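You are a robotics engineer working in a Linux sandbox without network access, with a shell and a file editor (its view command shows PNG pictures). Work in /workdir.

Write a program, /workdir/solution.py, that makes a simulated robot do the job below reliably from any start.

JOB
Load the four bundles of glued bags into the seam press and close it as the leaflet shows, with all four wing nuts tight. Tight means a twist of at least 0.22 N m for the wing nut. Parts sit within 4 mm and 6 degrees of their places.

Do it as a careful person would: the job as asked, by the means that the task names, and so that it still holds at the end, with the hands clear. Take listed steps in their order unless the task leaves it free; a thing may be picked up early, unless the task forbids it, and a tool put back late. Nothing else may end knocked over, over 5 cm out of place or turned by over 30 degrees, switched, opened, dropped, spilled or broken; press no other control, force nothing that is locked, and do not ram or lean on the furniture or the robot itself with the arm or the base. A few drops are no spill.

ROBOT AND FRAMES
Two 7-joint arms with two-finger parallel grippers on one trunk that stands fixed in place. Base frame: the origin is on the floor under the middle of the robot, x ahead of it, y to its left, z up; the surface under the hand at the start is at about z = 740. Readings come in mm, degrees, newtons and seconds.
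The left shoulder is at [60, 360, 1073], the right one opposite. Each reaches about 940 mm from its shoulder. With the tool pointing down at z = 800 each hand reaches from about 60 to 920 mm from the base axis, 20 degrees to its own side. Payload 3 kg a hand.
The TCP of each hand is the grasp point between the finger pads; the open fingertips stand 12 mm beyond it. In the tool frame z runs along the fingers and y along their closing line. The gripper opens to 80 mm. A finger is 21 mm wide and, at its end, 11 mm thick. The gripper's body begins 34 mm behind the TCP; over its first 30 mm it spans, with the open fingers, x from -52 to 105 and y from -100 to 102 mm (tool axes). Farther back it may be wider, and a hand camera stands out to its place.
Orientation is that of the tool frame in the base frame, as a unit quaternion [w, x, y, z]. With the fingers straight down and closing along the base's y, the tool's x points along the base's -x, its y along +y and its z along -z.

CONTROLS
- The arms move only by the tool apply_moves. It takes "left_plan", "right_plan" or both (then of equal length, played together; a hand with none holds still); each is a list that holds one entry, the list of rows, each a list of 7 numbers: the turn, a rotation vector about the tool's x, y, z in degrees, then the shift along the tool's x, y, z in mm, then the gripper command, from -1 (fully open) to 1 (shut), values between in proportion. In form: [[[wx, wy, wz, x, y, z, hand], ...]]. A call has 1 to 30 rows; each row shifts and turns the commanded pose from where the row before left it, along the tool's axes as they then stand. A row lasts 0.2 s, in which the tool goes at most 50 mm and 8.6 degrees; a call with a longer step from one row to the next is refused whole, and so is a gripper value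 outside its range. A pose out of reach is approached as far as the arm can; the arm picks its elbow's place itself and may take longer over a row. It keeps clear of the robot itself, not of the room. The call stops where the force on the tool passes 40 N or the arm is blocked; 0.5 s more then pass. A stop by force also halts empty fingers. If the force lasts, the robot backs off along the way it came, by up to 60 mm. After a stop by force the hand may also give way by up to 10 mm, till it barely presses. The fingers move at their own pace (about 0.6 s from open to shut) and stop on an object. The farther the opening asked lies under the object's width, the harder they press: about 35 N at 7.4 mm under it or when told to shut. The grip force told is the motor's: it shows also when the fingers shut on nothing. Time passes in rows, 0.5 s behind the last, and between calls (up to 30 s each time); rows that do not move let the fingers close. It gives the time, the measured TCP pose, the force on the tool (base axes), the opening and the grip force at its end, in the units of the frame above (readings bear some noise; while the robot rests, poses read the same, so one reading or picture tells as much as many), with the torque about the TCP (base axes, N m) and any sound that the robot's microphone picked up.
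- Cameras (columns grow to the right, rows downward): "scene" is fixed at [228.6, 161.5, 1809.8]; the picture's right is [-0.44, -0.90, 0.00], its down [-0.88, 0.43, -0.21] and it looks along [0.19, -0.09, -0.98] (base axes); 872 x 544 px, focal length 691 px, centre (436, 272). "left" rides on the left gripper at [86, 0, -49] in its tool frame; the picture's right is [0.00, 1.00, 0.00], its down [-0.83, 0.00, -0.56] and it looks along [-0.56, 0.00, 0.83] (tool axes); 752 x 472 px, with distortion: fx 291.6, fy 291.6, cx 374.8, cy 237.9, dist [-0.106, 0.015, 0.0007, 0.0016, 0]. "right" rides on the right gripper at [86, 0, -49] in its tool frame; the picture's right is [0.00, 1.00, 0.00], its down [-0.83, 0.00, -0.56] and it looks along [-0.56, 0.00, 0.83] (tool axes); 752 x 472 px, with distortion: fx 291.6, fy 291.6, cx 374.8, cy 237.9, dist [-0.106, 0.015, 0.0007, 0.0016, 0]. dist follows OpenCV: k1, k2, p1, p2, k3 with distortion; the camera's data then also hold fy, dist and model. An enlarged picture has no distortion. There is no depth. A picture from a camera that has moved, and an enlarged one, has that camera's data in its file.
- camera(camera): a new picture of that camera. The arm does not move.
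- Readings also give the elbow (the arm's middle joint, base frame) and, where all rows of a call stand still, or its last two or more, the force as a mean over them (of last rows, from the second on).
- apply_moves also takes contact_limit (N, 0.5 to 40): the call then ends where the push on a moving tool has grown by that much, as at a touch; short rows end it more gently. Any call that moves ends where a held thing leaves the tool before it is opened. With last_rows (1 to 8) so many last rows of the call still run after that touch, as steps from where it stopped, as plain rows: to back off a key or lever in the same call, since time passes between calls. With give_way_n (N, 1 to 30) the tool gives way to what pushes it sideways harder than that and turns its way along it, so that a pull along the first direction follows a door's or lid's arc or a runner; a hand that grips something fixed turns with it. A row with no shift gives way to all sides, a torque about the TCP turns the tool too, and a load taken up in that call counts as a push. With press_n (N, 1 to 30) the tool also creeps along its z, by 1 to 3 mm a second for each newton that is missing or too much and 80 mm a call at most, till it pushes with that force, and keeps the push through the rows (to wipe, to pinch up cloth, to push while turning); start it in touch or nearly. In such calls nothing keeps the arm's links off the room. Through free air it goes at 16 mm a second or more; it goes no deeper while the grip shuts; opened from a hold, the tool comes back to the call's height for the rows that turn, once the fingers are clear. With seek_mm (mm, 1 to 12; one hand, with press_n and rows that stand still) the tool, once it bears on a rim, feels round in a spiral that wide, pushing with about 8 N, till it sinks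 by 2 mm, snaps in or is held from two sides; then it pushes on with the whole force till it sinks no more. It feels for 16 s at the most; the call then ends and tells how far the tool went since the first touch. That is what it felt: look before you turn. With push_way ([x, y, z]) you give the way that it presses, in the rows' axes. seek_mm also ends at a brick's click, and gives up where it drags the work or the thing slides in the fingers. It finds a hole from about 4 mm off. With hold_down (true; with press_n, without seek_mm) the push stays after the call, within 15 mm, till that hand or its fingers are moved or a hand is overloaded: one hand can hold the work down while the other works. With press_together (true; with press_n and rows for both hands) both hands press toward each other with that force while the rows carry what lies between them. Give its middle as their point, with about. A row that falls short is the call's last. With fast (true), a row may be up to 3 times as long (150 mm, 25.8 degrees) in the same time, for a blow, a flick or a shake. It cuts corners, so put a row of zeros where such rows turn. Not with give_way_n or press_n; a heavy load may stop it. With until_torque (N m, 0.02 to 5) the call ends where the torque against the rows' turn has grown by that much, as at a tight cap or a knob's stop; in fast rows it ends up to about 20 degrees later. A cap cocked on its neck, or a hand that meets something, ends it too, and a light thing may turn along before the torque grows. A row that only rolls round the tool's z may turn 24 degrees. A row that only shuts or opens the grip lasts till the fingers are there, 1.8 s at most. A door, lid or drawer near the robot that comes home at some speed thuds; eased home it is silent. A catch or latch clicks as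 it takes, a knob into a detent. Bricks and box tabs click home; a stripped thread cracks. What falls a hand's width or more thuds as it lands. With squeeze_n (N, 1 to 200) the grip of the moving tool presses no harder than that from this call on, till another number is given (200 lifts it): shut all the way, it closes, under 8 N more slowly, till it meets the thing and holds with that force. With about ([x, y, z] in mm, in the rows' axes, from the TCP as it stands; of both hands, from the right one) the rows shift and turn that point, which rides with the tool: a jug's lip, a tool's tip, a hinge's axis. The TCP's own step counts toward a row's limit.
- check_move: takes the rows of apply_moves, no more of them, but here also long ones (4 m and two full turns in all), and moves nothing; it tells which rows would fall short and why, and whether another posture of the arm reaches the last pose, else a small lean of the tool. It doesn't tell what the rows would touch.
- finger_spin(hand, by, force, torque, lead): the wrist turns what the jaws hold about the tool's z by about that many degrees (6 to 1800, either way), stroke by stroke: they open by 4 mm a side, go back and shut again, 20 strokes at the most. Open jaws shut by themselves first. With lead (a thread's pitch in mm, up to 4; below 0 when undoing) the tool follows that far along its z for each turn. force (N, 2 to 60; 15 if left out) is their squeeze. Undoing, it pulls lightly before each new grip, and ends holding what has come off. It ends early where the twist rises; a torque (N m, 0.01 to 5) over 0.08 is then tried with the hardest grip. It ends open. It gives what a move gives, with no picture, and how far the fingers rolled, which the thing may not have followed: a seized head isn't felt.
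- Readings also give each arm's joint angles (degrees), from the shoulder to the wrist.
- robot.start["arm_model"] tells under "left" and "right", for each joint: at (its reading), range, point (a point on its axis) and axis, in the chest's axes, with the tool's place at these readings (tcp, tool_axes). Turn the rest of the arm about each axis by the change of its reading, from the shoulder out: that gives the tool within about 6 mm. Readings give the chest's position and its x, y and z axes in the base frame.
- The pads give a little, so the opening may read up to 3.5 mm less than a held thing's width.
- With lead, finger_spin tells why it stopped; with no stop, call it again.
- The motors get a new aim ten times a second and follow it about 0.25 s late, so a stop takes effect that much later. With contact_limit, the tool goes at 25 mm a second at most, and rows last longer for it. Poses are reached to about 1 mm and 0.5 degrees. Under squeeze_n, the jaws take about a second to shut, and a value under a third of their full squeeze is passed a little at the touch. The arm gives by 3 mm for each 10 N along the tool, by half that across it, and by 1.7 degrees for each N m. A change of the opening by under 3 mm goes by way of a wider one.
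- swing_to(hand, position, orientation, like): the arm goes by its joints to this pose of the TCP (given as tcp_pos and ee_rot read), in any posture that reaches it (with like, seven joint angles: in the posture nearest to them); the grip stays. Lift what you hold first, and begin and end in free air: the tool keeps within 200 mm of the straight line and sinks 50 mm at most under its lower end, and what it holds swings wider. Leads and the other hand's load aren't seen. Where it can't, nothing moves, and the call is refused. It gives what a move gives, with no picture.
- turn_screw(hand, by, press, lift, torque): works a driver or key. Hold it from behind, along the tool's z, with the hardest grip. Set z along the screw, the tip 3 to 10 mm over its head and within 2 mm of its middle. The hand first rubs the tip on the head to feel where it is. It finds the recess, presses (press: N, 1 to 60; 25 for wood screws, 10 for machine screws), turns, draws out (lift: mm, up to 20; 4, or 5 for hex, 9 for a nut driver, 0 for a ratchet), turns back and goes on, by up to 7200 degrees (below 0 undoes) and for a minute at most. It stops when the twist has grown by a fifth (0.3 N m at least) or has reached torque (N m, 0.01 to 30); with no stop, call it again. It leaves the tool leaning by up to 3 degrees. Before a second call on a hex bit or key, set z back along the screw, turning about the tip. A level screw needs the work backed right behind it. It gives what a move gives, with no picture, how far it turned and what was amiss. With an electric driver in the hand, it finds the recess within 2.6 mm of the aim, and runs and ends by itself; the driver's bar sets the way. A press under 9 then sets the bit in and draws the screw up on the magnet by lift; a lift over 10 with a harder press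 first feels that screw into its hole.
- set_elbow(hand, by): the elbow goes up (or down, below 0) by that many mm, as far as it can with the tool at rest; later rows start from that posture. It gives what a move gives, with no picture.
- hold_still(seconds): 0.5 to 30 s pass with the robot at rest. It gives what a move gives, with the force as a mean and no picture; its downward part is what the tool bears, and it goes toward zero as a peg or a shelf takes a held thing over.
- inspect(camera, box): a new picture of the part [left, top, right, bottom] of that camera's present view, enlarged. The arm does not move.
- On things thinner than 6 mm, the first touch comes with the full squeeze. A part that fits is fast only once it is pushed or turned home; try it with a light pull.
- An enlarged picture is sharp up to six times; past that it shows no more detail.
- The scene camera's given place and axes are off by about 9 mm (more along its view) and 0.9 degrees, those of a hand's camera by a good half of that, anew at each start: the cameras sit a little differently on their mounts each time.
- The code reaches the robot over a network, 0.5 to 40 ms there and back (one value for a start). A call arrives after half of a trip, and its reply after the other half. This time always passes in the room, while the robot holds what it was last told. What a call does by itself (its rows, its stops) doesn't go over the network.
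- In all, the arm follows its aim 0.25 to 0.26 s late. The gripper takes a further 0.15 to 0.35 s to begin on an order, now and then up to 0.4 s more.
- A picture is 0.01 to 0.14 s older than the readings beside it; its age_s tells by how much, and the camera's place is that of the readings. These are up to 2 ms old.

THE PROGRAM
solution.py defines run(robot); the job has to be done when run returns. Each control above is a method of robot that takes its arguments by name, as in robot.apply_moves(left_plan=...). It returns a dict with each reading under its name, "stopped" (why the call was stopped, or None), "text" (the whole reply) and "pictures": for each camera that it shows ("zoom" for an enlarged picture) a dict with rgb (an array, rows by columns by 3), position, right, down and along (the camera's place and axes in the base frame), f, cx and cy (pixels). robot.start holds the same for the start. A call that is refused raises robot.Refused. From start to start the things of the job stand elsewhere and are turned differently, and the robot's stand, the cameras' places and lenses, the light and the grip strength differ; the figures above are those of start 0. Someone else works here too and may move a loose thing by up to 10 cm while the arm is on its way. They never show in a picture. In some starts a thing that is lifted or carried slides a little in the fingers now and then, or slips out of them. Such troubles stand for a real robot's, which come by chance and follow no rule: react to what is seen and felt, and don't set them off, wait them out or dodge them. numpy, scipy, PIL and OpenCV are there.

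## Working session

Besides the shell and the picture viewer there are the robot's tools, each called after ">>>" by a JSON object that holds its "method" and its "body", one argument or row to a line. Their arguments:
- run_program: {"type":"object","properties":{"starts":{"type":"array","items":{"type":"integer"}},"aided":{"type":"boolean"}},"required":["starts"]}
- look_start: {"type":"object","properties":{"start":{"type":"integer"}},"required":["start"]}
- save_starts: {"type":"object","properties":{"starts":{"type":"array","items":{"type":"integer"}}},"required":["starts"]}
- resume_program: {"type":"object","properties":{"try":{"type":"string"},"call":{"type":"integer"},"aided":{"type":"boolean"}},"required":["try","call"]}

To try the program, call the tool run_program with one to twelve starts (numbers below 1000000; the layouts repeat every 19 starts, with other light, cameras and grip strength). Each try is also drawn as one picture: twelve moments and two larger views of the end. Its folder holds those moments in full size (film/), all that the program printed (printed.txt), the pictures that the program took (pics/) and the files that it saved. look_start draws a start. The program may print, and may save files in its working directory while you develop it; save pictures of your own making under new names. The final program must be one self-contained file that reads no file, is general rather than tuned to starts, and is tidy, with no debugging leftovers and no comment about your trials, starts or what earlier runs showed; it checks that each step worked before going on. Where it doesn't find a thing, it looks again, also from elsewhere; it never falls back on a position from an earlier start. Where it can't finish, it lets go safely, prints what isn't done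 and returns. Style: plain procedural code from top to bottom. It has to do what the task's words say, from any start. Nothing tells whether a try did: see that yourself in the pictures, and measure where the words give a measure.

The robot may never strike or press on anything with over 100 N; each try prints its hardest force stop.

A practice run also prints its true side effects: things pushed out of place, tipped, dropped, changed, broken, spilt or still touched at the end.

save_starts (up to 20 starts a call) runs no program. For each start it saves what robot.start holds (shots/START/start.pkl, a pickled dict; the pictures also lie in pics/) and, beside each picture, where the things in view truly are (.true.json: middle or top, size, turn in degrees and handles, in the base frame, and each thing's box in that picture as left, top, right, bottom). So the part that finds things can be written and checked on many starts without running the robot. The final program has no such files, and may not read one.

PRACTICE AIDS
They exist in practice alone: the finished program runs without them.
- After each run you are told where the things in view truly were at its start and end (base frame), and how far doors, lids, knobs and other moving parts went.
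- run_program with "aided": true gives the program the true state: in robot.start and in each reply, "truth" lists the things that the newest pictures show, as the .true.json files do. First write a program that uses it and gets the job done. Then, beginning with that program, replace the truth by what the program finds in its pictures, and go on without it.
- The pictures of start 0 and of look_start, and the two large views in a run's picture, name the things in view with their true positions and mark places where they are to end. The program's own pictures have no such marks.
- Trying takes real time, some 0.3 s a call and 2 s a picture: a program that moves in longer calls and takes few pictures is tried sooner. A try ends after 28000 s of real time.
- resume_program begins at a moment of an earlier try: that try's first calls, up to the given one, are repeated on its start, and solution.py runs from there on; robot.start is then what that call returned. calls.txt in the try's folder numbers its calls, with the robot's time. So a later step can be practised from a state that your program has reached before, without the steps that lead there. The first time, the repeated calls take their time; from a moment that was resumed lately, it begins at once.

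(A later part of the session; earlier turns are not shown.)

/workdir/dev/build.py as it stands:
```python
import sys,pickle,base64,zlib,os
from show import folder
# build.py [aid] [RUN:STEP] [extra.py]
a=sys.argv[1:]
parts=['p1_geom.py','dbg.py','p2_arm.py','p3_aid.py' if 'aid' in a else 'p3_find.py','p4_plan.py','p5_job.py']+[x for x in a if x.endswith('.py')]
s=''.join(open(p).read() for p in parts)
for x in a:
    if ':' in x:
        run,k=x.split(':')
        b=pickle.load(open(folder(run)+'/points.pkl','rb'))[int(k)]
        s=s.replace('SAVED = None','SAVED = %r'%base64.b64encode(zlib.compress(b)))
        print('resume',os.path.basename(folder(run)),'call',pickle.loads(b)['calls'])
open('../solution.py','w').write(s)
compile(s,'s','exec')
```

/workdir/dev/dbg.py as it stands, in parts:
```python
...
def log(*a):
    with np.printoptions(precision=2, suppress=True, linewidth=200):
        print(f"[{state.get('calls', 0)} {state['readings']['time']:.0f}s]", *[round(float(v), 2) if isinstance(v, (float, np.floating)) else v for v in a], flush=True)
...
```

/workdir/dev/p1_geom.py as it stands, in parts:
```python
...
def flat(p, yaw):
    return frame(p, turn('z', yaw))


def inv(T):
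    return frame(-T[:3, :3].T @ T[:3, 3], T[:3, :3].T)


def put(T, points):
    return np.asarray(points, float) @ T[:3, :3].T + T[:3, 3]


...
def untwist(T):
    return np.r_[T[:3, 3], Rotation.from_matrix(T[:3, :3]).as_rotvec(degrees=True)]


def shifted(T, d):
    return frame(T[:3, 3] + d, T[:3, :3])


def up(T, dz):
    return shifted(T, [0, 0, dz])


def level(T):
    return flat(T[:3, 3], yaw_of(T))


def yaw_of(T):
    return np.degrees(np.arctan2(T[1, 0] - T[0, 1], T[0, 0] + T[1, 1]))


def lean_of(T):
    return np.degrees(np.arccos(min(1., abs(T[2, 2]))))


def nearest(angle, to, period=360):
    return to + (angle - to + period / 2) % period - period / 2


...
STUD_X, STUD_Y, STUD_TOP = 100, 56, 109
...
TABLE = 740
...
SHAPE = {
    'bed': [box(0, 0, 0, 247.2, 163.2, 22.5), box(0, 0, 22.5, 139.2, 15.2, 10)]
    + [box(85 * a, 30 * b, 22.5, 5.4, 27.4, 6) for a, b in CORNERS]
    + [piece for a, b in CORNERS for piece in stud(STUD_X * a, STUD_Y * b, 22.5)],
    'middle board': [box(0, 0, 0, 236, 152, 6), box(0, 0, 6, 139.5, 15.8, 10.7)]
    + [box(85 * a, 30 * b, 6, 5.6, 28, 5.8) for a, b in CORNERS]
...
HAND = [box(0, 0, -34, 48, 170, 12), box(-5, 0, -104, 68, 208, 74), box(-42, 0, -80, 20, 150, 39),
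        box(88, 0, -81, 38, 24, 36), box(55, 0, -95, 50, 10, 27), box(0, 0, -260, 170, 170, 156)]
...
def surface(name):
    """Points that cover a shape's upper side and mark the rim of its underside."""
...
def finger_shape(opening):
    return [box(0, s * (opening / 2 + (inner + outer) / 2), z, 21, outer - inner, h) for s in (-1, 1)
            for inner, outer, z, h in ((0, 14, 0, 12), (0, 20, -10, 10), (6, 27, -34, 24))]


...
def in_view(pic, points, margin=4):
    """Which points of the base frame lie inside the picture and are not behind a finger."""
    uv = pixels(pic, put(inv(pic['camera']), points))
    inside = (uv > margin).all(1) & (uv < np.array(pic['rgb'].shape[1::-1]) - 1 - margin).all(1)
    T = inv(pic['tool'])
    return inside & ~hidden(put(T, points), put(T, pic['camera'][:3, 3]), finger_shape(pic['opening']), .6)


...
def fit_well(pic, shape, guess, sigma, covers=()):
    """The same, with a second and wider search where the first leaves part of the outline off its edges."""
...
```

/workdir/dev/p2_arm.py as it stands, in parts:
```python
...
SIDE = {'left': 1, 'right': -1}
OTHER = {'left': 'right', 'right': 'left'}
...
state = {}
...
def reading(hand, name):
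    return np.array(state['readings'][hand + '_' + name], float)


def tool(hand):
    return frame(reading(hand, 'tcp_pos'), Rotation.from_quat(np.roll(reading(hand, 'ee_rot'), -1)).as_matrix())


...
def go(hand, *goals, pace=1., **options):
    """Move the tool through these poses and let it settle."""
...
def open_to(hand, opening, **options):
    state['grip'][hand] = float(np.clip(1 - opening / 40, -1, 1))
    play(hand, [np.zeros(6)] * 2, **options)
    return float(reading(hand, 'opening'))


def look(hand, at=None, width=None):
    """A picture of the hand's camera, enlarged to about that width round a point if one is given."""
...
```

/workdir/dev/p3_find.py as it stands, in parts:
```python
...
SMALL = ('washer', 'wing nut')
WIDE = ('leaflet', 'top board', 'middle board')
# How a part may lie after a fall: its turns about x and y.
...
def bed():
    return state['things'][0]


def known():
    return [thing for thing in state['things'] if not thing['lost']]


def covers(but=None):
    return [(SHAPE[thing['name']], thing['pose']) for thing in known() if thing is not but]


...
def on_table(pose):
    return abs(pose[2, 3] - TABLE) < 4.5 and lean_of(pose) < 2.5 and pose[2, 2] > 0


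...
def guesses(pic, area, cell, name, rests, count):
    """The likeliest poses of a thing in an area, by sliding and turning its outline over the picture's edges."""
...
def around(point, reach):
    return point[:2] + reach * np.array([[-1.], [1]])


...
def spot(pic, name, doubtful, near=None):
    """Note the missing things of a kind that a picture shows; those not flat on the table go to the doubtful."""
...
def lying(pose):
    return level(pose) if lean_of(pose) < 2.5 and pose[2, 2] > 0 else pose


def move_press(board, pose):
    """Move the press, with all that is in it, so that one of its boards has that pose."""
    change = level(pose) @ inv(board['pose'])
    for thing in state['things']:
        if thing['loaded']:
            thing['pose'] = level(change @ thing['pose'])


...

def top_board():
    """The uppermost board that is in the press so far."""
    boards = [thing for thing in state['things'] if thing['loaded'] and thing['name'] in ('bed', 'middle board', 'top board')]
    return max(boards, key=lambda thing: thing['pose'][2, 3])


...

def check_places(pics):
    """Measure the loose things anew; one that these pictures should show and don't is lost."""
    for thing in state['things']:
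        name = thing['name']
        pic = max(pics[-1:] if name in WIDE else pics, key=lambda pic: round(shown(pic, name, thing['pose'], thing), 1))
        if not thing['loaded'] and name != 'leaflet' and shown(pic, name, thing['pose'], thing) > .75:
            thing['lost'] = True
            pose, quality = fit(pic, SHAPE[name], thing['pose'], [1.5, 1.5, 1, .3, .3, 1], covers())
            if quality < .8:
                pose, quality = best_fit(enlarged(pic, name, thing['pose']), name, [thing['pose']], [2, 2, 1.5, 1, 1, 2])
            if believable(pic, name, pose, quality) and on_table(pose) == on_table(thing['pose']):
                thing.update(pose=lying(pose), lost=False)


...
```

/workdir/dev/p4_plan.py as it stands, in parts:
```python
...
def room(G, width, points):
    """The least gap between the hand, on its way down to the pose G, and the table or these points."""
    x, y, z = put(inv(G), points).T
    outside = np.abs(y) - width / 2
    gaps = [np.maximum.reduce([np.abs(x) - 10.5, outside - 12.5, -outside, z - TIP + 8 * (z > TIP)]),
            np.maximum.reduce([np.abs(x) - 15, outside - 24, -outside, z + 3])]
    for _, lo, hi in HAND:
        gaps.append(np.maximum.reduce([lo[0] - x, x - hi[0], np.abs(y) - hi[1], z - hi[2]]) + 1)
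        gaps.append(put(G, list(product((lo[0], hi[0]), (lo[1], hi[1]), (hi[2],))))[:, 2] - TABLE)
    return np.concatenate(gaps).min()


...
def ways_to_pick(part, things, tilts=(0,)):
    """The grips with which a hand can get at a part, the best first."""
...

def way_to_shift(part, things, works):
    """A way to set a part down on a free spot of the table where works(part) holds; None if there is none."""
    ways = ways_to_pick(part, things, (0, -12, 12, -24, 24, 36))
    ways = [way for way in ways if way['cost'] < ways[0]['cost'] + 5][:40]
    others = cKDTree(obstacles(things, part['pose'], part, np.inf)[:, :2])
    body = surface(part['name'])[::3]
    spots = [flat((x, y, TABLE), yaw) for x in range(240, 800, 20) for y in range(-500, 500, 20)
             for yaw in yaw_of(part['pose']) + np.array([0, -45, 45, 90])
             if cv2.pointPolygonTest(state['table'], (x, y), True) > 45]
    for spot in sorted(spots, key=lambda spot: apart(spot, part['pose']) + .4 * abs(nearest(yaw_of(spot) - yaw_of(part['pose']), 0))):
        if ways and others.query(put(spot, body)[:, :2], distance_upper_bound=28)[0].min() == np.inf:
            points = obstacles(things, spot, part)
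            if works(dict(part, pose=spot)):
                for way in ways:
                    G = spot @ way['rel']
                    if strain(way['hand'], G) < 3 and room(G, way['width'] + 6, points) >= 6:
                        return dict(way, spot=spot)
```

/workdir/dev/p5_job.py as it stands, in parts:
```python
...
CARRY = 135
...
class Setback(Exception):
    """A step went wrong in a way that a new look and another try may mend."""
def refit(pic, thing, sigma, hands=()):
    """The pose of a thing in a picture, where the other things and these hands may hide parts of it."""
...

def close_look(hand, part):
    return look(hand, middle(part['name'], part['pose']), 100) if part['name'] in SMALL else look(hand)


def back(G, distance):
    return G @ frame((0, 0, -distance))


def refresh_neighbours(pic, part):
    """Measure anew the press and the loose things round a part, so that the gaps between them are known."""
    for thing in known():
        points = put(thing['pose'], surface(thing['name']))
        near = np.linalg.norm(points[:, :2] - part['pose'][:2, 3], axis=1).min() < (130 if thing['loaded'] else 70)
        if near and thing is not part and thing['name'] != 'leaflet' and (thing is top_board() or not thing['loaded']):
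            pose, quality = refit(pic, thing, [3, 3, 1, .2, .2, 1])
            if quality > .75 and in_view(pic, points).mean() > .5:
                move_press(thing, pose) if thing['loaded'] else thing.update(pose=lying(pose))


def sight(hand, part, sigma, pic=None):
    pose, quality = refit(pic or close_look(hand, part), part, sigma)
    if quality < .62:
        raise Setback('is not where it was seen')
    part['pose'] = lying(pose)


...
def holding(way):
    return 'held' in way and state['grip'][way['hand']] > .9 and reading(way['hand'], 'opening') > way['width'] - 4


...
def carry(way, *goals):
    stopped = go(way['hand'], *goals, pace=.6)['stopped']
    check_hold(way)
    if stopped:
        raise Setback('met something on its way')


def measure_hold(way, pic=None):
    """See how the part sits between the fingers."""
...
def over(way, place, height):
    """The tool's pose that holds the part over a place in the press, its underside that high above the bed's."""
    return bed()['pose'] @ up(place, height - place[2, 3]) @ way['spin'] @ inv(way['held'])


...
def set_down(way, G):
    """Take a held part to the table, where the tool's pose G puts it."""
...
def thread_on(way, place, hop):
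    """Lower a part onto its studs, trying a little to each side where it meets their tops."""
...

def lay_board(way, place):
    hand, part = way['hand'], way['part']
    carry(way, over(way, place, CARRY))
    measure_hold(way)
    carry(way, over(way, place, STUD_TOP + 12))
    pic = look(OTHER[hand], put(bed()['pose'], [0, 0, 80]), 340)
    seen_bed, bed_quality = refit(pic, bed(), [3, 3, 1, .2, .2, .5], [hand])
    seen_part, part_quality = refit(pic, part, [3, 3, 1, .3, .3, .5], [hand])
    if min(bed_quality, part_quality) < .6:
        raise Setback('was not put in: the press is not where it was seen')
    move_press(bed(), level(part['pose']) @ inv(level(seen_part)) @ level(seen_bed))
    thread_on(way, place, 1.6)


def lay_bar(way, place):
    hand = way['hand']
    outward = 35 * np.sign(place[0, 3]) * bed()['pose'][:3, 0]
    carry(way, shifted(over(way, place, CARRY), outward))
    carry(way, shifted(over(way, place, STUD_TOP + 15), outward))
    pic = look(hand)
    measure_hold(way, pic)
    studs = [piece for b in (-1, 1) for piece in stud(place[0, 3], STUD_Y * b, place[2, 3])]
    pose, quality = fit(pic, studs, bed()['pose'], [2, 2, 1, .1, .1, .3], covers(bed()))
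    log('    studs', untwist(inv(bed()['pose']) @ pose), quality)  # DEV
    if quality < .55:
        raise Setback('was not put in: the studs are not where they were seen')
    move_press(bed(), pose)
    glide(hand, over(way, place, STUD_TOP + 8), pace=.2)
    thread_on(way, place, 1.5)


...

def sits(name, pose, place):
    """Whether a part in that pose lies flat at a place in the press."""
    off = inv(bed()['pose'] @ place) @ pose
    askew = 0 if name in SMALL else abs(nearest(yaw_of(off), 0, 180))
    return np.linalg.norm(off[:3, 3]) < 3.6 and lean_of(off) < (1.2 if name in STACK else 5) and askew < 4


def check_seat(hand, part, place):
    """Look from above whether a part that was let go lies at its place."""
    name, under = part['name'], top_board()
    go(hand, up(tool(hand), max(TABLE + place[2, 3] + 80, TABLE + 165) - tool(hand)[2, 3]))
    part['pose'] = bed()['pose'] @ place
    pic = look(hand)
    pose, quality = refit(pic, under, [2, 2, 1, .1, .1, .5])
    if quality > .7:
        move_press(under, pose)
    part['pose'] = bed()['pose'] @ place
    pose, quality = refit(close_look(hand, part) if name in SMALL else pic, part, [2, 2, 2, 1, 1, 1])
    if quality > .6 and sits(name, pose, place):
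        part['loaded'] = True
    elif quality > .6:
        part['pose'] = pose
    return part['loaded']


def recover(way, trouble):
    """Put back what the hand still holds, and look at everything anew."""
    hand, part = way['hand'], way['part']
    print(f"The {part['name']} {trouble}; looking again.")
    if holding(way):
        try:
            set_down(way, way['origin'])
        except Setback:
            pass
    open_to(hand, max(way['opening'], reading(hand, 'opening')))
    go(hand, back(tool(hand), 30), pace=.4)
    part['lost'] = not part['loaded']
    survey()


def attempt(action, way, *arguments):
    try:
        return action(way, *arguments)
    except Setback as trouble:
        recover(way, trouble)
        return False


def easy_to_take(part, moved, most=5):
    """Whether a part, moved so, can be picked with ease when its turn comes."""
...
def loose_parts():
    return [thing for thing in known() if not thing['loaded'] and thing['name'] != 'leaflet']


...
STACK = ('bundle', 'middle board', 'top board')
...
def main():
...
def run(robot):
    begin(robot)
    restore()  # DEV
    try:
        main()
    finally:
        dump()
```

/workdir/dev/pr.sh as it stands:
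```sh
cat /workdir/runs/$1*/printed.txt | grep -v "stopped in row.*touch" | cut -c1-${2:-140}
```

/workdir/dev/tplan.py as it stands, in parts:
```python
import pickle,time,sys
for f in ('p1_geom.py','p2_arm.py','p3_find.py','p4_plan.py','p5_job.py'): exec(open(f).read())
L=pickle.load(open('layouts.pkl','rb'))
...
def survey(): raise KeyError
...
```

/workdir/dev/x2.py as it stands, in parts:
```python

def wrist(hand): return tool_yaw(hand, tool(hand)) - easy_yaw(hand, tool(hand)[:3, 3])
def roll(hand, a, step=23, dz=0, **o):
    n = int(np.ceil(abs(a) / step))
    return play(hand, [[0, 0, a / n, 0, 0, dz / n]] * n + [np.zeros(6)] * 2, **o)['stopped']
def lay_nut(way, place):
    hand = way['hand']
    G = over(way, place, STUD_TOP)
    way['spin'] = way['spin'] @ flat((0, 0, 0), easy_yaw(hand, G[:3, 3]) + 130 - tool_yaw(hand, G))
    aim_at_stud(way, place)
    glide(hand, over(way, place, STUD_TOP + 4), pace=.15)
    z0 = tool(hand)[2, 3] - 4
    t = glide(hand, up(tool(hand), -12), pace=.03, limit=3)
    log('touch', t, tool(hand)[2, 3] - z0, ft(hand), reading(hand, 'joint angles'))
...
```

```bash
cd /workdir/dev; export OMP_NUM_THREADS=1; python show.py 027 235 338 417 557
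```

```text
[6, 7, 10, 13, 16, 19, 22, 27, 30, 33, 36, 39, 44, 45, 46, 47, 48, 49, 50, 51, 52, 53, 54, 55, 56, 57, 58, 59, 60, 61, 62, 63, 64, 65, 66, 67, 68, 69, 70, 71, 72, 73, 74, 75, 76, 77, 80, 81, 82, 83, 84, 85, 86, 87, 88, 89, 90, 91, 92, 93, 99, 101, 107, 115, 122, 124, 130, 138, 143, 145, 152, 153, 154, 155, 156, 159, 160, 161, 162, 163, 164, 165, 166, 167, 168, 169, 170, 176, 178, 187, 188, 189, 190, 193, 194, 195, 196, 197, 198, 199, 200, 201, 202, 203, 209, 211, 215, 226, 228, 233, 235, 244, 251, 253, 259, 267, 272, 274, 282, 283, 284, 285, 286, 287, 288, 289, 290, 291, 294, 295, 296, 297, 298, 299, 300, 301, 302, 308, 310, 316, 324, 329, 331, 336, 338, 388, 389, 390, 391, 394, 395, 396, 397, 398, 399, 400, 401, 402, 408, 410, 415, 417, 467, 468, 469, 470, 473, 474, 475, 476, 477, 478, 479, 480, 481, 487, 489, 494, 496, 513, 519, 520, 521, 522, 523, 524, 525, 528, 529, 530, 531, 532, 533, 534, 535, 536, 543, 548, 550, 555, 557, 609, 610, 611, 612, 613, 614, 615, 618, 619, 620, 621, 622, 623, 624, 625, 626, 627, 633, 635, 640, 642, 694, 695, 696, 697, 698, 699, 700, 701, 702, 703, 704, 705, 708, 709, 710, 711, 712, 713, 714, 715, 716, 717, 718, 719, 720, 721, 722, 723, 728, 729, 730, 731, 732, 733, 734, 739, 740, 741, 742, 743, 744, 745, 746, 747, 748, 752, 754, 759, 761, 813, 814, 815, 816, 817, 818, 819, 822, 823, 824, 825, 826, 827, 828, 829, 830, 836, 838, 843, 845, 897, 898, 899, 900, 901, 902, 903, 904, 905, 906, 907, 908, 911, 912, 913, 914, 915, 916, 917, 918, 919, 920, 921, 922, 923, 924, 929, 930, 931, 932, 933, 934, 935, 940, 941, 942, 943, 944, 945, 946, 947, 948, 949, 954, 959, 966, 967, 968, 969, 970, 971, 972, 973, 974, 975, 976, 977, 980, 981, 982, 983, 984, 985, 986, 987, 988, 989, 990, 991, 992, 993, 994, 995, 1000, 1001, 1002, 1003, 1004,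 1005, 1006, 1011, 1012, 1013, 1014, 1015, 1016, 1017, 1018, 1019, 1024, 1029, 1036, 1037, 1038, 1039, 1040, 1041, 1042, 1043, 1044, 1045, 1046, 1047, 1050, 1051, 1052, 1053, 1054, 1055, 1056, 1057, 1058, 1059, 1060, 1061, 1062, 1063, 1064, 1069, 1070, 1071, 1072, 1073, 1074, 1075, 1080, 1081, 1082, 1083, 1084, 1085, 1086, 1087, 1088, 1093, 1098, 1105, 1106, 1107, 1108, 1109, 1110, 1111, 1112, 1113, 1114, 1115, 1116, 1119, 1120, 1121, 1122, 1123, 1124, 1125, 1126, 1127, 1128, 1129, 1130, 1131, 1132, 1133, 1134, 1135, 1136, 1137, 1138, 1139, 1144, 1145, 1146, 1147, 1148, 1149, 1150, 1155, 1156, 1157, 1158, 1159, 1160, 1161, 1162, 1163, 1164, 1169, 1174, 1181, 1182, 1183, 1184, 1185, 1186, 1187, 1188, 1189, 1190, 1191, 1192, 1195, 1196, 1197, 1198, 1199, 1200, 1201, 1202, 1203, 1204, 1205, 1206, 1207, 1208, 1209, 1214, 1215, 1216, 1217, 1218, 1219, 1220, 1225, 1226, 1227, 1228, 1229, 1230, 1231, 1232, 1233, 1238, 1243, 1250, 1251, 1252, 1253, 1254, 1255, 1256, 1257, 1258, 1259, 1260, 1261, 1264, 1265, 1266, 1267, 1268, 1269, 1270, 1271, 1272, 1273, 1274, 1275, 1276, 1277, 1278, 1283, 1284, 1285, 1286, 1287, 1288, 1289, 1294, 1295, 1296, 1297, 1298, 1299, 1300, 1301, 1302]
```

View /workdir/pics/a.png

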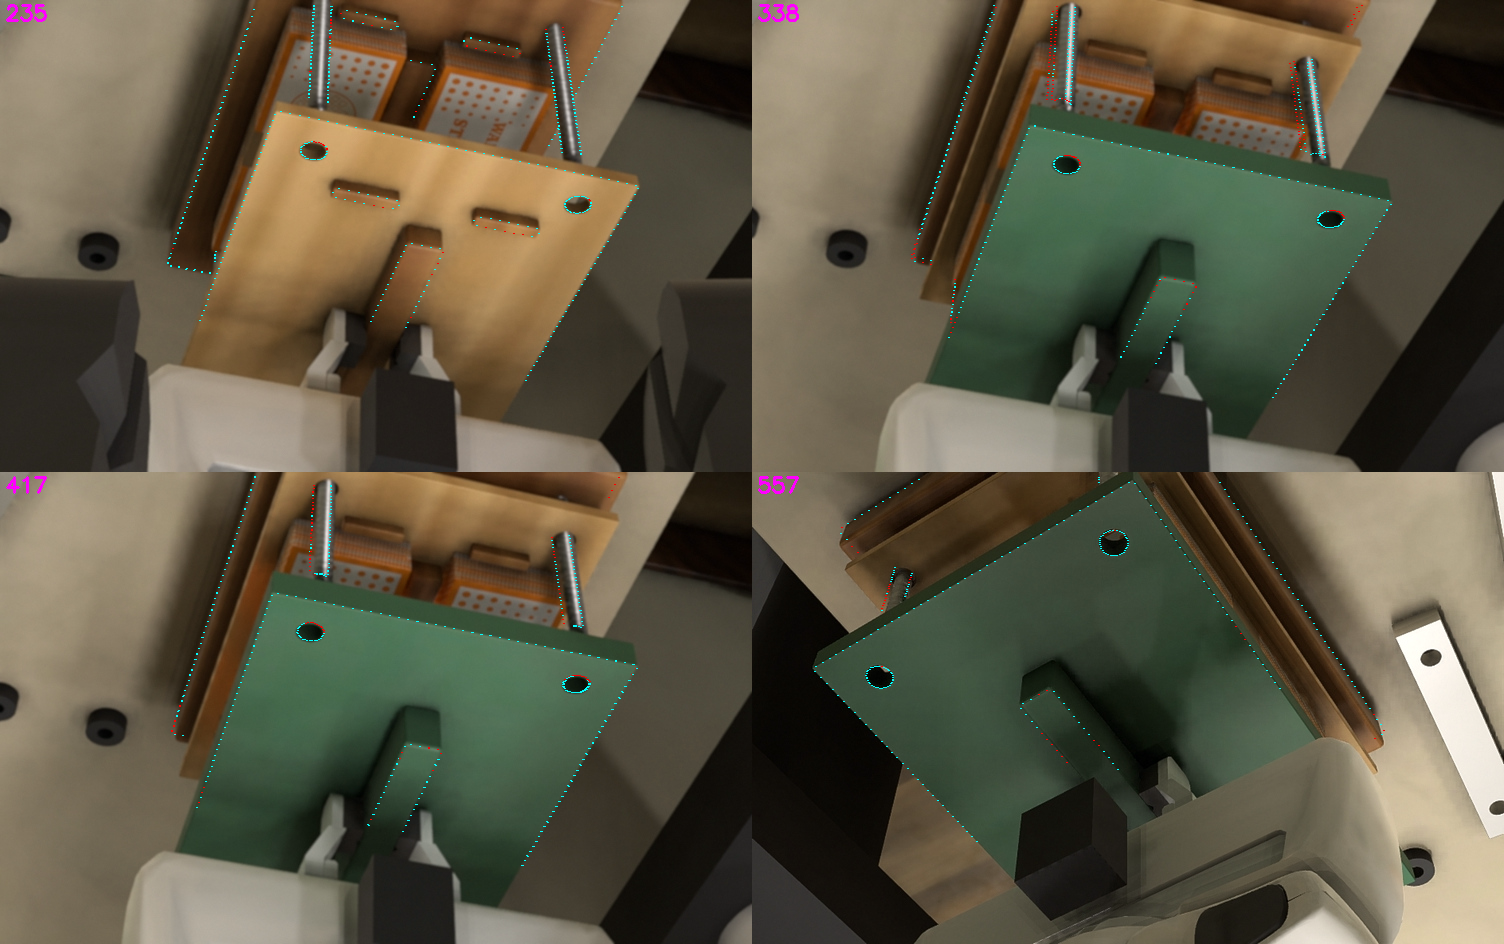

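```bash
cd /workdir/dev; export OMP_NUM_THREADS=1; ./pr.sh 027 150 | grep -v "hop\|spot clamp\|spot wing\|spot washer" | awk -F'[[ ]' '$2>=690 && $2<=1000 || $1=="The"' | sed -n 1,90p | cut -c1-130
```

```text
The clamp bar could not be reached: the hand touched something; looking again.
The clamp bar could not be reached: the hand touched something; looking again.
The bundle is not where it was seen; looking again.
The top board does not go onto the studs; looking again.
The top board does not go onto the studs; looking again.
The top board does not lie at its place; looking again.
The top board does not go onto the studs; looking again.
The top board does not go onto the studs; looking again.
[695 915s]     press middle board [ 0.76 -1.91  0.13 -0.    0.01  0.1 ] 0.36
[696 915s]     press middle board [-36.34  -0.04   0.16   0.     0.02  -2.63] 0.21
[697 915s]     press middle board [ 31.04 -79.36   0.01   0.     0.01   0.09] 0.17
[698 915s]     press middle board [24.24 -1.86 -0.19  0.01 -0.    0.04] 0.28
[701 915s]     spot top board [0.68] [419.28 129.6  823.82] 0.49
[703 915s]     spot top board [0.73] [421.01 129.91 837.52] 0.06
[703 915s]     spot top board [0.97, 0.98, 0.98, 0.98, 0.98, 0.9, 0.69] [419.21 128.68 824.58] 7.81
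[704 915s]     spot top board [0.67] [424.13 136.04 849.99] 0.47
[704 915s]     spot top board [0.74, 0.98, 0.99, 0.99, 0.99, 0.98, 0.74] [419.03 128.5  824.14] 8.03
[705 915s]     spot top board [0.65] [419.69 127.73 830.31] 0.78
[705 915s]     spot top board [0.97, 0.97, 0.81, 0.98, 0.98, 0.97, 0.65] [419.2  128.59 824.27] 7.99
[705 915s]   survey left {'top board': 1} 3
[709 984s]     press middle board [-3.41 -0.14 -0.3   0.   -0.02 -1.21] 0.36
[710 984s]     press middle board [33.39  4.46 -0.32  0.08  0.24 -0.14] 0.38
[711 984s]     press middle board [-25.99  -2.07   0.21  -0.03   0.02  -0.01] 0.33
[712 984s]     press middle board [-2.37 -0.01  0.23  0.03  0.   -1.51] 0.39
[715 984s]     spot top board [0.52] [419.81 132.52 824.58] 0.79
[723 984s]     spot top board [0.91] [419.99 128.89 825.98] 7.9
[723 984s]   survey right {} 3
[729 994s]     press middle board [0. 0. 0. 0. 0. 0.] 0.0
[730 994s]     press middle board [-125.94   -2.19    0.09   -0.01    0.     84.51] 0.22
[731 994s]     press middle board [-57.17  36.74   0.06  -0.     0.   -90.04] 0.22
[732 994s]     press middle board [-57.57  -3.26   0.18  -0.01   0.   -89.72] 0.23
[734 994s]   survey left {} 3
[740 1006s]     press middle board [-4.89  0.04 -0.26  0.   -0.03 -0.46] 0.75
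[748 1006s]   survey right {} 3
[748 1006s] FETCH top board right [419.95 127.55 824.46] rel [ 0.   0.  26.5] 89.69 0.0 open 26 cost 0.0
[752 1013s]     fit right middle board [0. 0. 0. 0. 0. 0.] 0.0
[752 1013s]     fit right top board [-1.06 -0.14  1.05  0.08  0.09  0.12] 0.9
[752 1013s]   gap 38.26
[754 1018s]     fit right top board [ 0.3  -1.6  -0.39 -0.03 -0.02 -0.06] 0.88
[756 1023s]   opening 15.6 [ 0.   -0.3   0.4   0.    0.    0.05]
[759 1027s]     in hand [ 0.16 -0.15  0.07 -0.04  0.02 -0.08] 0.98
[761 1028s]     fit left bed [ 2.25 -1.85 -0.16  0.    0.01  0.14] 0.77
[761 1028s]     fit left top board [-2.66  1.93 -0.54  0.11  0.02  0.2 ] 0.88
The top board does not go onto the studs; looking again.
[802 1082s]   left 9.5
[814 1099s]     press middle board [-6.86 -2.64 -0.05  0.01 -0.01  0.21] 0.36
[815 1099s]     press middle board [-6.89 -2.55 -0.05  0.01 -0.    0.1 ] 0.37
[816 1099s]     press middle board [-39.48  -2.42   0.39   0.04   0.03  -0.03] 0.32
[817 1099s]     press middle board [28.99 -2.52 -0.18  0.01  0.01  0.17] 0.24
[819 1099s]   survey left {} 0
[823 1106s]     press middle board [-3.6   1.48 -0.42 -0.01 -0.04 -0.53] 0.8
[830 1106s]   survey right {} 0
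[830 1106s] FETCH top board right [419.52 128.37 826.13] rel [ 0.   0.  26.5] 89.66 0.0 open 26 cost 0.0
[836 1118s]     fit right middle board [0. 0. 0. 0. 0. 0.] 0.0
[836 1118s]     fit right top board [-0.82  0.1  -1.08  0.02 -0.06  0.05] 0.87
[836 1118s]   gap 37.17
[838 1123s]     fit right top board [ 0.8  -0.46  1.08 -0.02 -0.05 -0.1 ] 0.73
[840 1128s]   opening 16.3 [ 0.4   0.4  -0.4  -0.01  0.04  0.03]
[843 1131s]     in hand [ 0.7  -0.29 -0.11 -0.22 -0.09 -0.19] 0.95
[845 1132s]     fit left bed [ 0.57  0.19 -0.03 -0.    0.    0.05] 0.81
[845 1132s]     fit left top board [-0.32  0.53 -0.27  0.08  0.04  0.03] 0.89
The top board does not go onto the studs; looking again.
[886 1185s]   left 17.6
[898 1203s]     press middle board [ 2.53 -3.63 -0.51  0.02  0.01  0.5 ] 0.38
[899 1203s]     press middle board [-36.06   1.75   0.16  -0.03   0.01   0.55] 0.28
[900 1203s]     press middle board [ 2.51  2.15  0.01 -0.    0.    0.51] 0.28
[901 1203s]     press middle board [32.85  2.42 -0.04 -0.   -0.01  0.55] 0.2
[904 1203s]     spot top board [0.66] [420.61 136.26 847.78] 7.91
[906 1203s]     spot top board [0.98] [420.6  137.58 849.01] 0.31
[907 1203s]     spot top board [0.98] [420.45 137.35 847.84] 0.15
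[908 1203s]     spot top board [0.38] [413.76 136.92 828.35] 0.41
[908 1203s]     spot top board [0.73, 0.99, 0.99, 0.8, 0.72, 0.81, 0.73] [420.59 137.51 848.84] 0.31
[908 1203s]   survey left {'top board': 1} 3
[912 1232s]     press middle board [-3.48  2.14 -0.39  0.   -0.04  0.3 ] 0.41
[913 1232s]     press middle board [-68.17  12.68  -0.09  -0.01  -0.02 -90.05] 0.3
[914 1232s]     press middle board [-68.49 -10.89   0.65   0.01   0.05 -90.  ] 0.32
[915 1232s]     press middle board [84.5   2.68  1.23  0.04 -0.1   0.15] 0.3
[918 1232s]     spot top board [0.53] [420.46 130.54 847.3 ] 6.41
[924 1232s]     spot top board [0.93] [421.32 137.54 849.91] 0.08
[924 1232s]   survey right {} 3
[930 1242s]     press middle board [0. 0. 0. 0. 0. 0.] 0.0
[931 1242s]     press middle board [-51.78  -3.     0.02  -0.     0.   -89.7 ] 0.26
[932 1242s]     press middle board [ -7.43 -12.54   0.     0.     0.    -0.62] 0.0
[933 1242s]     press middle board [-130.8    -3.41    0.12   -0.     -0.    -89.61] 0.25
[935 1242s]   survey left {} 3
[941 1254s]     press middle board [-4.47 -0.02 -0.06  0.   -0.01 -0.6 ] 0.94
[949 1254s]   survey right {} 3
[954 1263s]     fit right middle board [0. 0. 0. 0. 0. 0.] 0.0
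[954 1263s]     fit right top board [ 0.17 -4.19  0.59  0.56  0.    0.04] 0.17
[954 1263s] FETCH top board right [422.7  134.04 804.13] rel [ 0.   0.  26.5] 89.66 0.0 open 26 cost 0.0
```

```bash
cd /workdir/dev; export OMP_NUM_THREADS=1; cp p*.py old/
python - <<'E'
import re
def sub(f,a,b):
    s=open(f).read(); assert s.count(a)==1,(f,a,s.count(a)); open(f,'w').write(s.replace(a,b))
sub('p4_plan.py',"outside - 24, -outside, z + 3])","outside - 24, -outside, z + 6.5])")
sub('p3_find.py',"""    change = level(pose) @ inv(board['pose'])
""","""    change = level(pose) @ inv(board['pose'])
    change[2, 3] = np.clip(bed()['pose'][2, 3] + change[2, 3], TABLE - 2, TABLE + 2) - bed()['pose'][2, 3]
""")
s=open('p3_find.py').read()
a=s.index('def top_board():'); b=s.index('def check_places')
s=s[:a]+'''def is_board(thing):
    return thing['loaded'] and thing['name'] in BOARDS


def top_board():
    """The uppermost board that is in the press so far."""
    return max(filter(is_board, state['things']), key=lambda thing: thing['pose'][2, 3])


def fit_press(pic, sigma, more=()):
    """The bed's pose in a picture, from the bed and the boards on it taken as one body."""
    shape = [(kind, *[v + [0, 0, (board['pose'] - bed()['pose'])[2, 3]] if np.ndim(v) else v for v in sizes])
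             for board in filter(is_board, state['things']) for kind, *sizes in SHAPE[board['name']]]
    others = [(SHAPE[thing['name']], thing['pose']) for thing in known() if not is_board(thing)]
    pose, quality = fit_well(pic, shape, bed()['pose'], sigma, others + list(more))
    log('    press', pic['hand'], untwist(inv(bed()['pose']) @ pose), quality)  # DEV
    return pose, quality


def find_press(pic):
    """Find the press anew; tells whether the picture shows it."""
    old, board = bed()['pose'], top_board()
    height = board['pose'][2, 3] - old[2, 3]
    for again in (False, True):
        for pose in guesses(pic, around(old[:3, 3], 130), 2.5, board['name'], [flat((0, 0, old[2, 3] + height), 0)], 3) if again else [old]:
            move_press(bed(), flat((*pose[:2, 3], old[2, 3]), nearest(yaw_of(pose), yaw_of(old), 180)))
            pose, quality = fit_press(look(pic['hand'], put(bed()['pose'], [0, 0, 50]), 420), [3, 3, 1.5, .3, .3, 1.5])
            move_press(bed(), pose if quality > .7 else old)
            if quality > .7:
                return True
    return False


'''+s[b:]
s=s.replace("WIDE = (","BOARDS = ('bed', 'middle board', 'top board')\nWIDE = (")
open('p3_find.py','w').write(s)

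s=open('p5_job.py').read()
def rep(name,nxt,new):
    global s
    a=s.index('def %s('%name); b=s.index(nxt,a+5)
    s=s[:a]+new+s[b:]
rep('refit','def close_look','''def refit(pic, thing, sigma, more=()):
    """The pose of a thing in a picture, where the other things and more shapes may hide parts of it."""
    sigma = np.array(sigma, float)
    if thing['name'] == 'washer':
        sigma[5] = .01
    pose, quality = fit_well(pic, SHAPE[thing['name']], thing['pose'], sigma, covers(thing) + list(more))
    log('    fit', pic['hand'], thing['name'], untwist(inv(thing['pose']) @ pose), quality)  # DEV
    return pose, quality


def hand_shape(hand):
    return [(HAND + finger_shape(reading(hand, 'opening')), tool(hand))]


''')
rep('refresh_neighbours','def sight','''def refresh_press(pic):
    pose, quality = fit_press(pic, [3, 3, 1, .2, .2, 1])
    if quality > .75 and in_view(pic, put(bed()['pose'], surface('bed'))).mean() > .5:
        move_press(bed(), pose)


def refresh_neighbours(pic, part):
    """Measure anew the press and the loose things round a part, so that the gaps between them are known."""
    for thing in [bed()] + loose_parts():
        points = put(thing['pose'], surface(thing['name']))
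        distance = np.linalg.norm(points[:, :2] - part['pose'][:2, 3], axis=1).min()
        if thing is bed() and distance < 130:
            refresh_press(pic)
        elif thing is not part and distance < 70:
            pose, quality = refit(pic, thing, [3, 3, 1, .2, .2, 1])
            if quality > .75 and in_view(pic, points).mean() > .5:
                thing['pose'] = lying(pose)


''')
rep('lay_board','def lay_bar','''def lay_board(way, place):
    """The other hand's camera, which stays at rest, sees first the press and then the board held over it."""
    hand, part = way['hand'], way['part']
    carry(way, shifted(over(way, place, CARRY), [0, 190 * SIDE[hand], 0]))
    pic = look(OTHER[hand], put(bed()['pose'], [0, 0, 55]), 380)
    seen_bed, bed_quality = fit_press(pic, [3, 3, 1, .2, .2, .5], hand_shape(hand))
    carry(way, over(way, place, CARRY))
    measure_hold(way)
    carry(way, over(way, place, STUD_TOP + 12))
    pic = look(OTHER[hand], put(bed()['pose'], [0, 0, STUD_TOP + 15]), 340)
    seen_part, part_quality = refit(pic, part, [3, 3, 1, .3, .3, .5], hand_shape(hand))
    if min(bed_quality, part_quality) < .7:
        raise Setback('was not put in: the press is not where it was seen')
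    move_press(bed(), level(part['pose']) @ inv(level(seen_part)) @ level(seen_bed))
    thread_on(way, place, 1.6)


''')
rep('sits','def attempt','''def sits(name, pose, place):
    """Whether a part in that pose lies flat at a place in the press; one that is down on its studs can't be far off."""
    off = inv(bed()['pose'] @ place) @ pose
    askew = 0 if name in SMALL else abs(nearest(yaw_of(off), 0, 180))
    return (np.linalg.norm(off[:2, 3]) < (3.6 if name == 'bundle' else 8) and abs(off[2, 3]) < 3.6
            and lean_of(off) < (1.2 if name in STACK else 5) and askew < 4)


def check_seat(hand, part, place):
    """Look from above whether a part lies at its place."""
    name, before, under = part['name'], part['pose'], top_board()
    go(hand, up(tool(hand), max(TABLE + place[2, 3] + 80, TABLE + 165) - tool(hand)[2, 3]))
    part['pose'] = bed()['pose'] @ place
    pic = close_look(hand, part)
    if name == 'bundle':
        pose, quality = refit(pic, under, [2, 2, 1, .1, .1, .5])
        if quality > .7:
            move_press(under, pose)
    pose, quality = refit(pic, part, [2, 2, 2, 1, 1, 1])
    part['loaded'] = quality > .6 and sits(name, pose, place)
    part['pose'] = bed()['pose'] @ place if part['loaded'] else pose if quality > .6 else before
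    if part['loaded'] and is_board(part):
        refresh_press(pic)
    return part['loaded']


def put_back(way):
    """Set a held part down where it was taken or, if that was not on the table, on a free spot."""
    part = way['part']
    if not on_table(way['origin'] @ inv(way['rel'])):
        free = way_to_shift(part, state['things'], lambda moved: easy_to_take(part, moved), [way])
        if free:
            return set_down(way, free['spot'] @ inv(way['held']))
    set_down(way, way['origin'])


def recover(way, trouble):
    """Put back what the hand still holds, and look at everything anew."""
    hand, part = way['hand'], way['part']
    print(f"The {part['name']} {trouble}; looking again.")
    state['setbacks'] = state.get('setbacks', 0) + 1  # DEV
    if holding(way):
        try:
            put_back(way)
        except Setback:
            pass
    open_to(hand, max(way['opening'], reading(hand, 'opening')))
    go(hand, back(tool(hand), 30), pace=.4)
    if state['setbacks'] > MAX_SETBACKS: raise KeyboardInterrupt  # DEV
    part['lost'] = not part['loaded']
    survey()


''')
s=s.replace('''    try:
        main()
    finally:''','''    try:
        main()
    except KeyboardInterrupt:  # DEV
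        print('ABORT')  # DEV
    finally:''')
open('p5_job.py','w').write(s)
sub('p4_plan.py','''def way_to_shift(part, things, works):''','''def way_to_shift(part, things, works, ways=None):''')
sub('p4_plan.py','''    ways = ways_to_pick(part, things, (0, -12, 12, -24, 24, 36))''','''    ways = ways or ways_to_pick(part, things, (0, -12, 12, -24, 24, 36))''')
open('dbg.py','a').write("MAX_SETBACKS = 5\n")
E
python tplan.py; python build.py 27:3 x2.py
```

```text
0 4.5 [shift wing nut [269.0, 88.0] -> [480.0, 260.0] l c1.8 g10.0 t0] [shift clamp bar [513.0, 90.0] -> [560.0, -160.0] r c9.8 g3.5 t0]
1 3.3 [shift clamp bar [521.0, 96.0] -> [340.0, -40.0] r c4.5 g4.9 t0]
2 5.9 [shift clamp bar [452.0, 39.0] -> [500.0, -100.0] r c2.0 g6.6 t0] [shift washer [216.0, 158.0] -> [480.0, 20.0] r c2.5 g6.1 t0] [shift washer [377.0, -116.0] -> [480.0, -40.0] r c0.3 g8.5 t0]
3 4.5 [shift washer [266.0, -42.0] -> [380.0, -220.0] r c0.2 g10.0 t0] [shift clamp bar [500.0, 36.0] -> [580.0, -280.0] r c4.2 g9.6 t12] clamp bar:l5
4 3.5 [shift washer [267.0, -28.0] -> [320.0, -200.0] l c1.6 g10.0 t12] [shift wing nut [503.0, -77.0] -> [540.0, -140.0] l c1.1 g7.5 t0]
5 3.2 [shift washer [217.0, 17.0] -> [320.0, -180.0] l c0.9 g10.0 t0] clamp bar:l6
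6 4.5 [shift clamp bar [514.0, -31.0] -> [420.0, -220.0] r c1.7 g7.3 t0] [shift clamp bar [563.0, -58.0] -> [580.0, -80.0] r c0.0 g10.0 t0]
7 2.9 [shift clamp bar [514.0, -67.0] -> [640.0, 60.0] l c0.0 g10.0 t0] [shift washer [263.0, -91.0] -> [320.0, 120.0] r c4.7 g10.0 t24]
8 4.3 [shift clamp bar [513.0, -10.0] -> [580.0, 0.0] l c9.8 g3.5 t0] [shift clamp bar [278.0, -67.0] -> [620.0, -180.0] r c7.2 g4.0 t12] [shift washer [276.0, 98.0] -> [540.0, 120.0] r c0.3 g8.6 t0]
9 2.1 [shift clamp bar [515.0, -57.0] -> [660.0, -120.0] r c0.0 g10.0 t0]
10 4.0 [shift clamp bar [523.0, 0.0] -> [680.0, -40.0] l c0.2 g9.0 t0] [shift clamp bar [569.0, -36.0] -> [680.0, -120.0] r c0.3 g10.0 t0] [shift washer [271.0, 118.0] -> [520.0, 140.0] r c0.4 g10.0 t0]
11 2.6 [shift clamp bar [551.0, 127.0] -> [660.0, -80.0] r c0.0 g10.0 t0] washer:l7
12 5.0 [shift clamp bar [622.0, 134.0] -> [640.0, 140.0] l c0.2 g9.0 t0] [shift clamp bar [567.0, 94.0] -> [580.0, 160.0] l c2.7 g9.4 t0] [shift washer [335.0, 95.0] -> [600.0, 40.0] r c0.3 g9.0 t0] clamp bar:r6
13 2.0 [shift clamp bar [477.0, 15.0] -> [620.0, -60.0] r c5.6 g6.2 t24]
14 3.8 [shift clamp bar [514.0, 17.0] -> [640.0, -120.0] l c1.4 g9.9 t12] [shift washer [270.0, 107.0] -> [520.0, 100.0] r c0.2 g10.0 t0] [shift washer [453.0, -129.0] -> [460.0, -140.0] r c0.0 g10.0 t0]
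15 1.8 washer:r6 washer:r6
16 2.9 [shift clamp bar [493.0, 75.0] -> [640.0, -80.0] l c9.8 g3.5 t0] [shift washer [429.0, -152.0] -> [440.0, -160.0] r c0.0 g10.0 t0] washer:r7
17 3.7 [shift clamp bar [464.0, -42.0] -> [520.0, -100.0] r c0.2 g9.0 t0] [shift clamp bar [411.0, -25.0] -> [440.0, -160.0] r c10.1 g3.5 t0]
18 5.6 [shift wing nut [371.0, 138.0] -> [420.0, -200.0] r c0.0 g9.9 t0] [shift clamp bar [517.0, -6.0] -> [580.0, -280.0] r c0.0 g10.0 t0]
resume 027_start11 call 244
```

```bash
cd /workdir/dev; export OMP_NUM_THREADS=1
python - <<'E'
s=open('p5_job.py').read()
s=s.replace("""    carry(way, shifted(over(way, place, CARRY), [0, 190 * SIDE[hand], 0]))
""","")
open('p5_job.py','w').write(s)
E
python build.py 27:3 x2.py
```

```text
resume 027_start11 call 244
```

>>> {"method": "resume_program", "body": {
  "try": "027_start11",
  "call": 244
}}

```text
start 11: the program ran to its end; ended at 1017 s after 480 calls; force stops 0; side effects: none; picture: runs/029_start11/film.png
truly, at the start (base frame, mm): press bed middle [421.0, 129.0, 794.0], turned -90.0 degrees; glued sleeve bundle middle [355.0, -132.0, 749.0], turned -98.0 degrees; glued sleeve bundle middle [462.0, -266.0, 749.0], turned 88.0 degrees; thin middle board middle [412.0, 434.0, 748.0], turned -92.0 degrees; glued sleeve bundle middle [548.0, -128.0, 749.0], turned -87.0 degrees; glued sleeve bundle middle [636.0, -232.0, 749.0], turned 92.0 degrees; green top board middle [596.0, 434.0, 756.0], turned -89.0 degrees; clamp bar middle [551.0, 127.0, 746.0], turned -6.0 degrees; clamp bar middle [622.0, 103.0, 746.0], turned -15.0 degrees; thick washer middle [599.0, 271.0, 744.0], turned 42.0 degrees; thick washer middle [538.0, 276.0, 744.0], turned 129.0 degrees; thick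 washer middle [712.0, -27.0, 744.0], turned -101.0 degrees; thick washer middle [473.0, -98.0, 744.0], turned -170.0 degrees; wing nut middle [707.0, 244.0, 751.0], turned -160.0 degrees; wing nut middle [653.0, 250.0, 751.0], turned 86.0 degrees; wing nut middle [698.0, 86.0, 751.0], turned 46.0 degrees
truly, at the end (base frame, mm): press bed middle [421.0, 129.0, 794.0], turned -90.0 degrees; thin middle board middle [422.0, 130.0, 790.0], turned -90.0 degrees; green top board middle [422.0, 131.0, 822.0], turned -90.0 degrees; clamp bar middle [420.0, 229.0, 824.0], turned 89.0 degrees; clamp bar middle [422.0, 30.0, 824.0], turned -90.0 degrees; thick washer middle [364.0, 230.0, 834.0], turned 42.0 degrees; thick washer middle [538.0, 276.0, 744.0], turned 129.0 degrees; thick washer middle [365.0, 30.0, 834.0], turned -85.0 degrees; thick washer middle [477.0, 30.0, 834.0], turned -163.0 degrees; wing nut middle [707.0, 244.0, 751.0], turned -160.0 degrees; wing nut middle [653.0, 250.0, 751.0], turned 86.0 degrees; wing nut middle [698.0, 86.0, 751.0], turned 46.0 degrees; wing nut middle [629.0, -86.0, 751.0], turned -121.0 degrees; press leaflet middle [867.0, 77.0, 873.0], turned -85.0 degrees
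.84
[656 929s] STEP 11
[656 929s] FETCH washer left [541.33 277.38 739.44] rel [ 0.  0. 14.] 6.99 0.0 open 26.96 cost 4.06
[663 942s]     press left [-0.19 -0.46  0.64 -0.03 -0.09  0.98] 0.71
[664 942s]     fit left washer [ 0.07  3.62  0.17  0.18 -0.02 -0.  ] 0.96
[664 942s]   gap 4.1
[666 947s]     fit left washer [-0.36 -0.41 -0.75  0.03  0.    0.  ] 0.97
[667 950s]     * apply_moves ['stopped in row 10 (left hand): touch']
[667 950s]   blocked [ 2.06 -1.1  13.26 -0.08 -0.58  0.35] [-0.9   0.3  -1.4   0.02  0.01  0.01]
The washer could not be reached: the hand touched something; looking again.
[674 958s]     press left [-1.89 -1.07 -0.71  0.53  0.19  0.09] 0.82
[676 958s]   survey left {} 0
[682 963s]     spot wing nut [0.88] [654.29 249.05 740.33] 0.08
[683 963s]     spot wing nut [0.84] [708.42 244.16 740.08] 0.3
[684 963s]     spot washer [0.95] [539.29 275.96 739.62] 0.51
[684 963s]   survey right {} 0
[684 963s] FETCH washer left [539.29 275.96 739.62] rel [ 0.  0. 14.] 81.99 0.0 open 28.94 cost 4.59
[690 974s]     press left [ 2.75  0.26  1.34 -0.1  -0.15 -0.23] 0.69
[691 974s]     fit left washer [ 2.16  1.93 -0.55  0.11  0.16  0.  ] 0.95
[691 974s]   gap 7.85
[693 980s]     fit left washer [-1.47 -1.15 -0.62  0.01  0.02  0.  ] 0.91
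[694 982s]     * apply_moves ['stopped in row 6 (left hand): touch']
[694 982s]   blocked [ 0.78 -0.2  22.75  0.13 -0.5  -0.43] [ 0.5   1.5   0.   -0.06  0.04 -0.02]
The washer could not be reached: the hand touched something; looking again.
[701 990s]     press left [ 2.83  1.17  0.5  -0.1  -0.01 -0.04] 0.77
[703 990s]   survey left {} 0
[709 996s]     spot wing nut [0.88] [656.17 249.89 740.68] 0.1
[710 996s]     spot wing nut [0.88] [701.08  86.34 740.41] 0.11
[711 996s]     spot wing nut [0.83] [710.13 244.74 740.44] 0.38
[712 996s]     spot washer [0.92] [541.3  277.61 738.95] 0.44
[712 996s]   survey right {} 0
[712 996s] FETCH washer left [541.3  277.61 738.95] rel [ 0.  0. 14.] 6.99 0.0 open 26.36 cost 13.04
[718 1006s]     press left [-0.83 -0.48  0.52 -0.02 -0.06  0.87] 0.73
[719 1006s]     fit left washer [ 0.04  3.58 -0.31  0.23 -0.05  0.  ] 0.97
[719 1006s]   gap 3.34
[721 1012s]     fit left washer [-1.04 -0.3   0.28  0.01  0.    0.  ] 0.91
[722 1015s]     * apply_moves ['stopped in row 11 (left hand): touch']
[722 1015s]   blocked [ 2.23  0.02  7.9  -0.43 -0.49  0.58] [-0.1  -0.2   0.5   0.02  0.02 -0.01]
The washer could not be reached: the hand touched something; looking again.
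real 753.2783868312836
```

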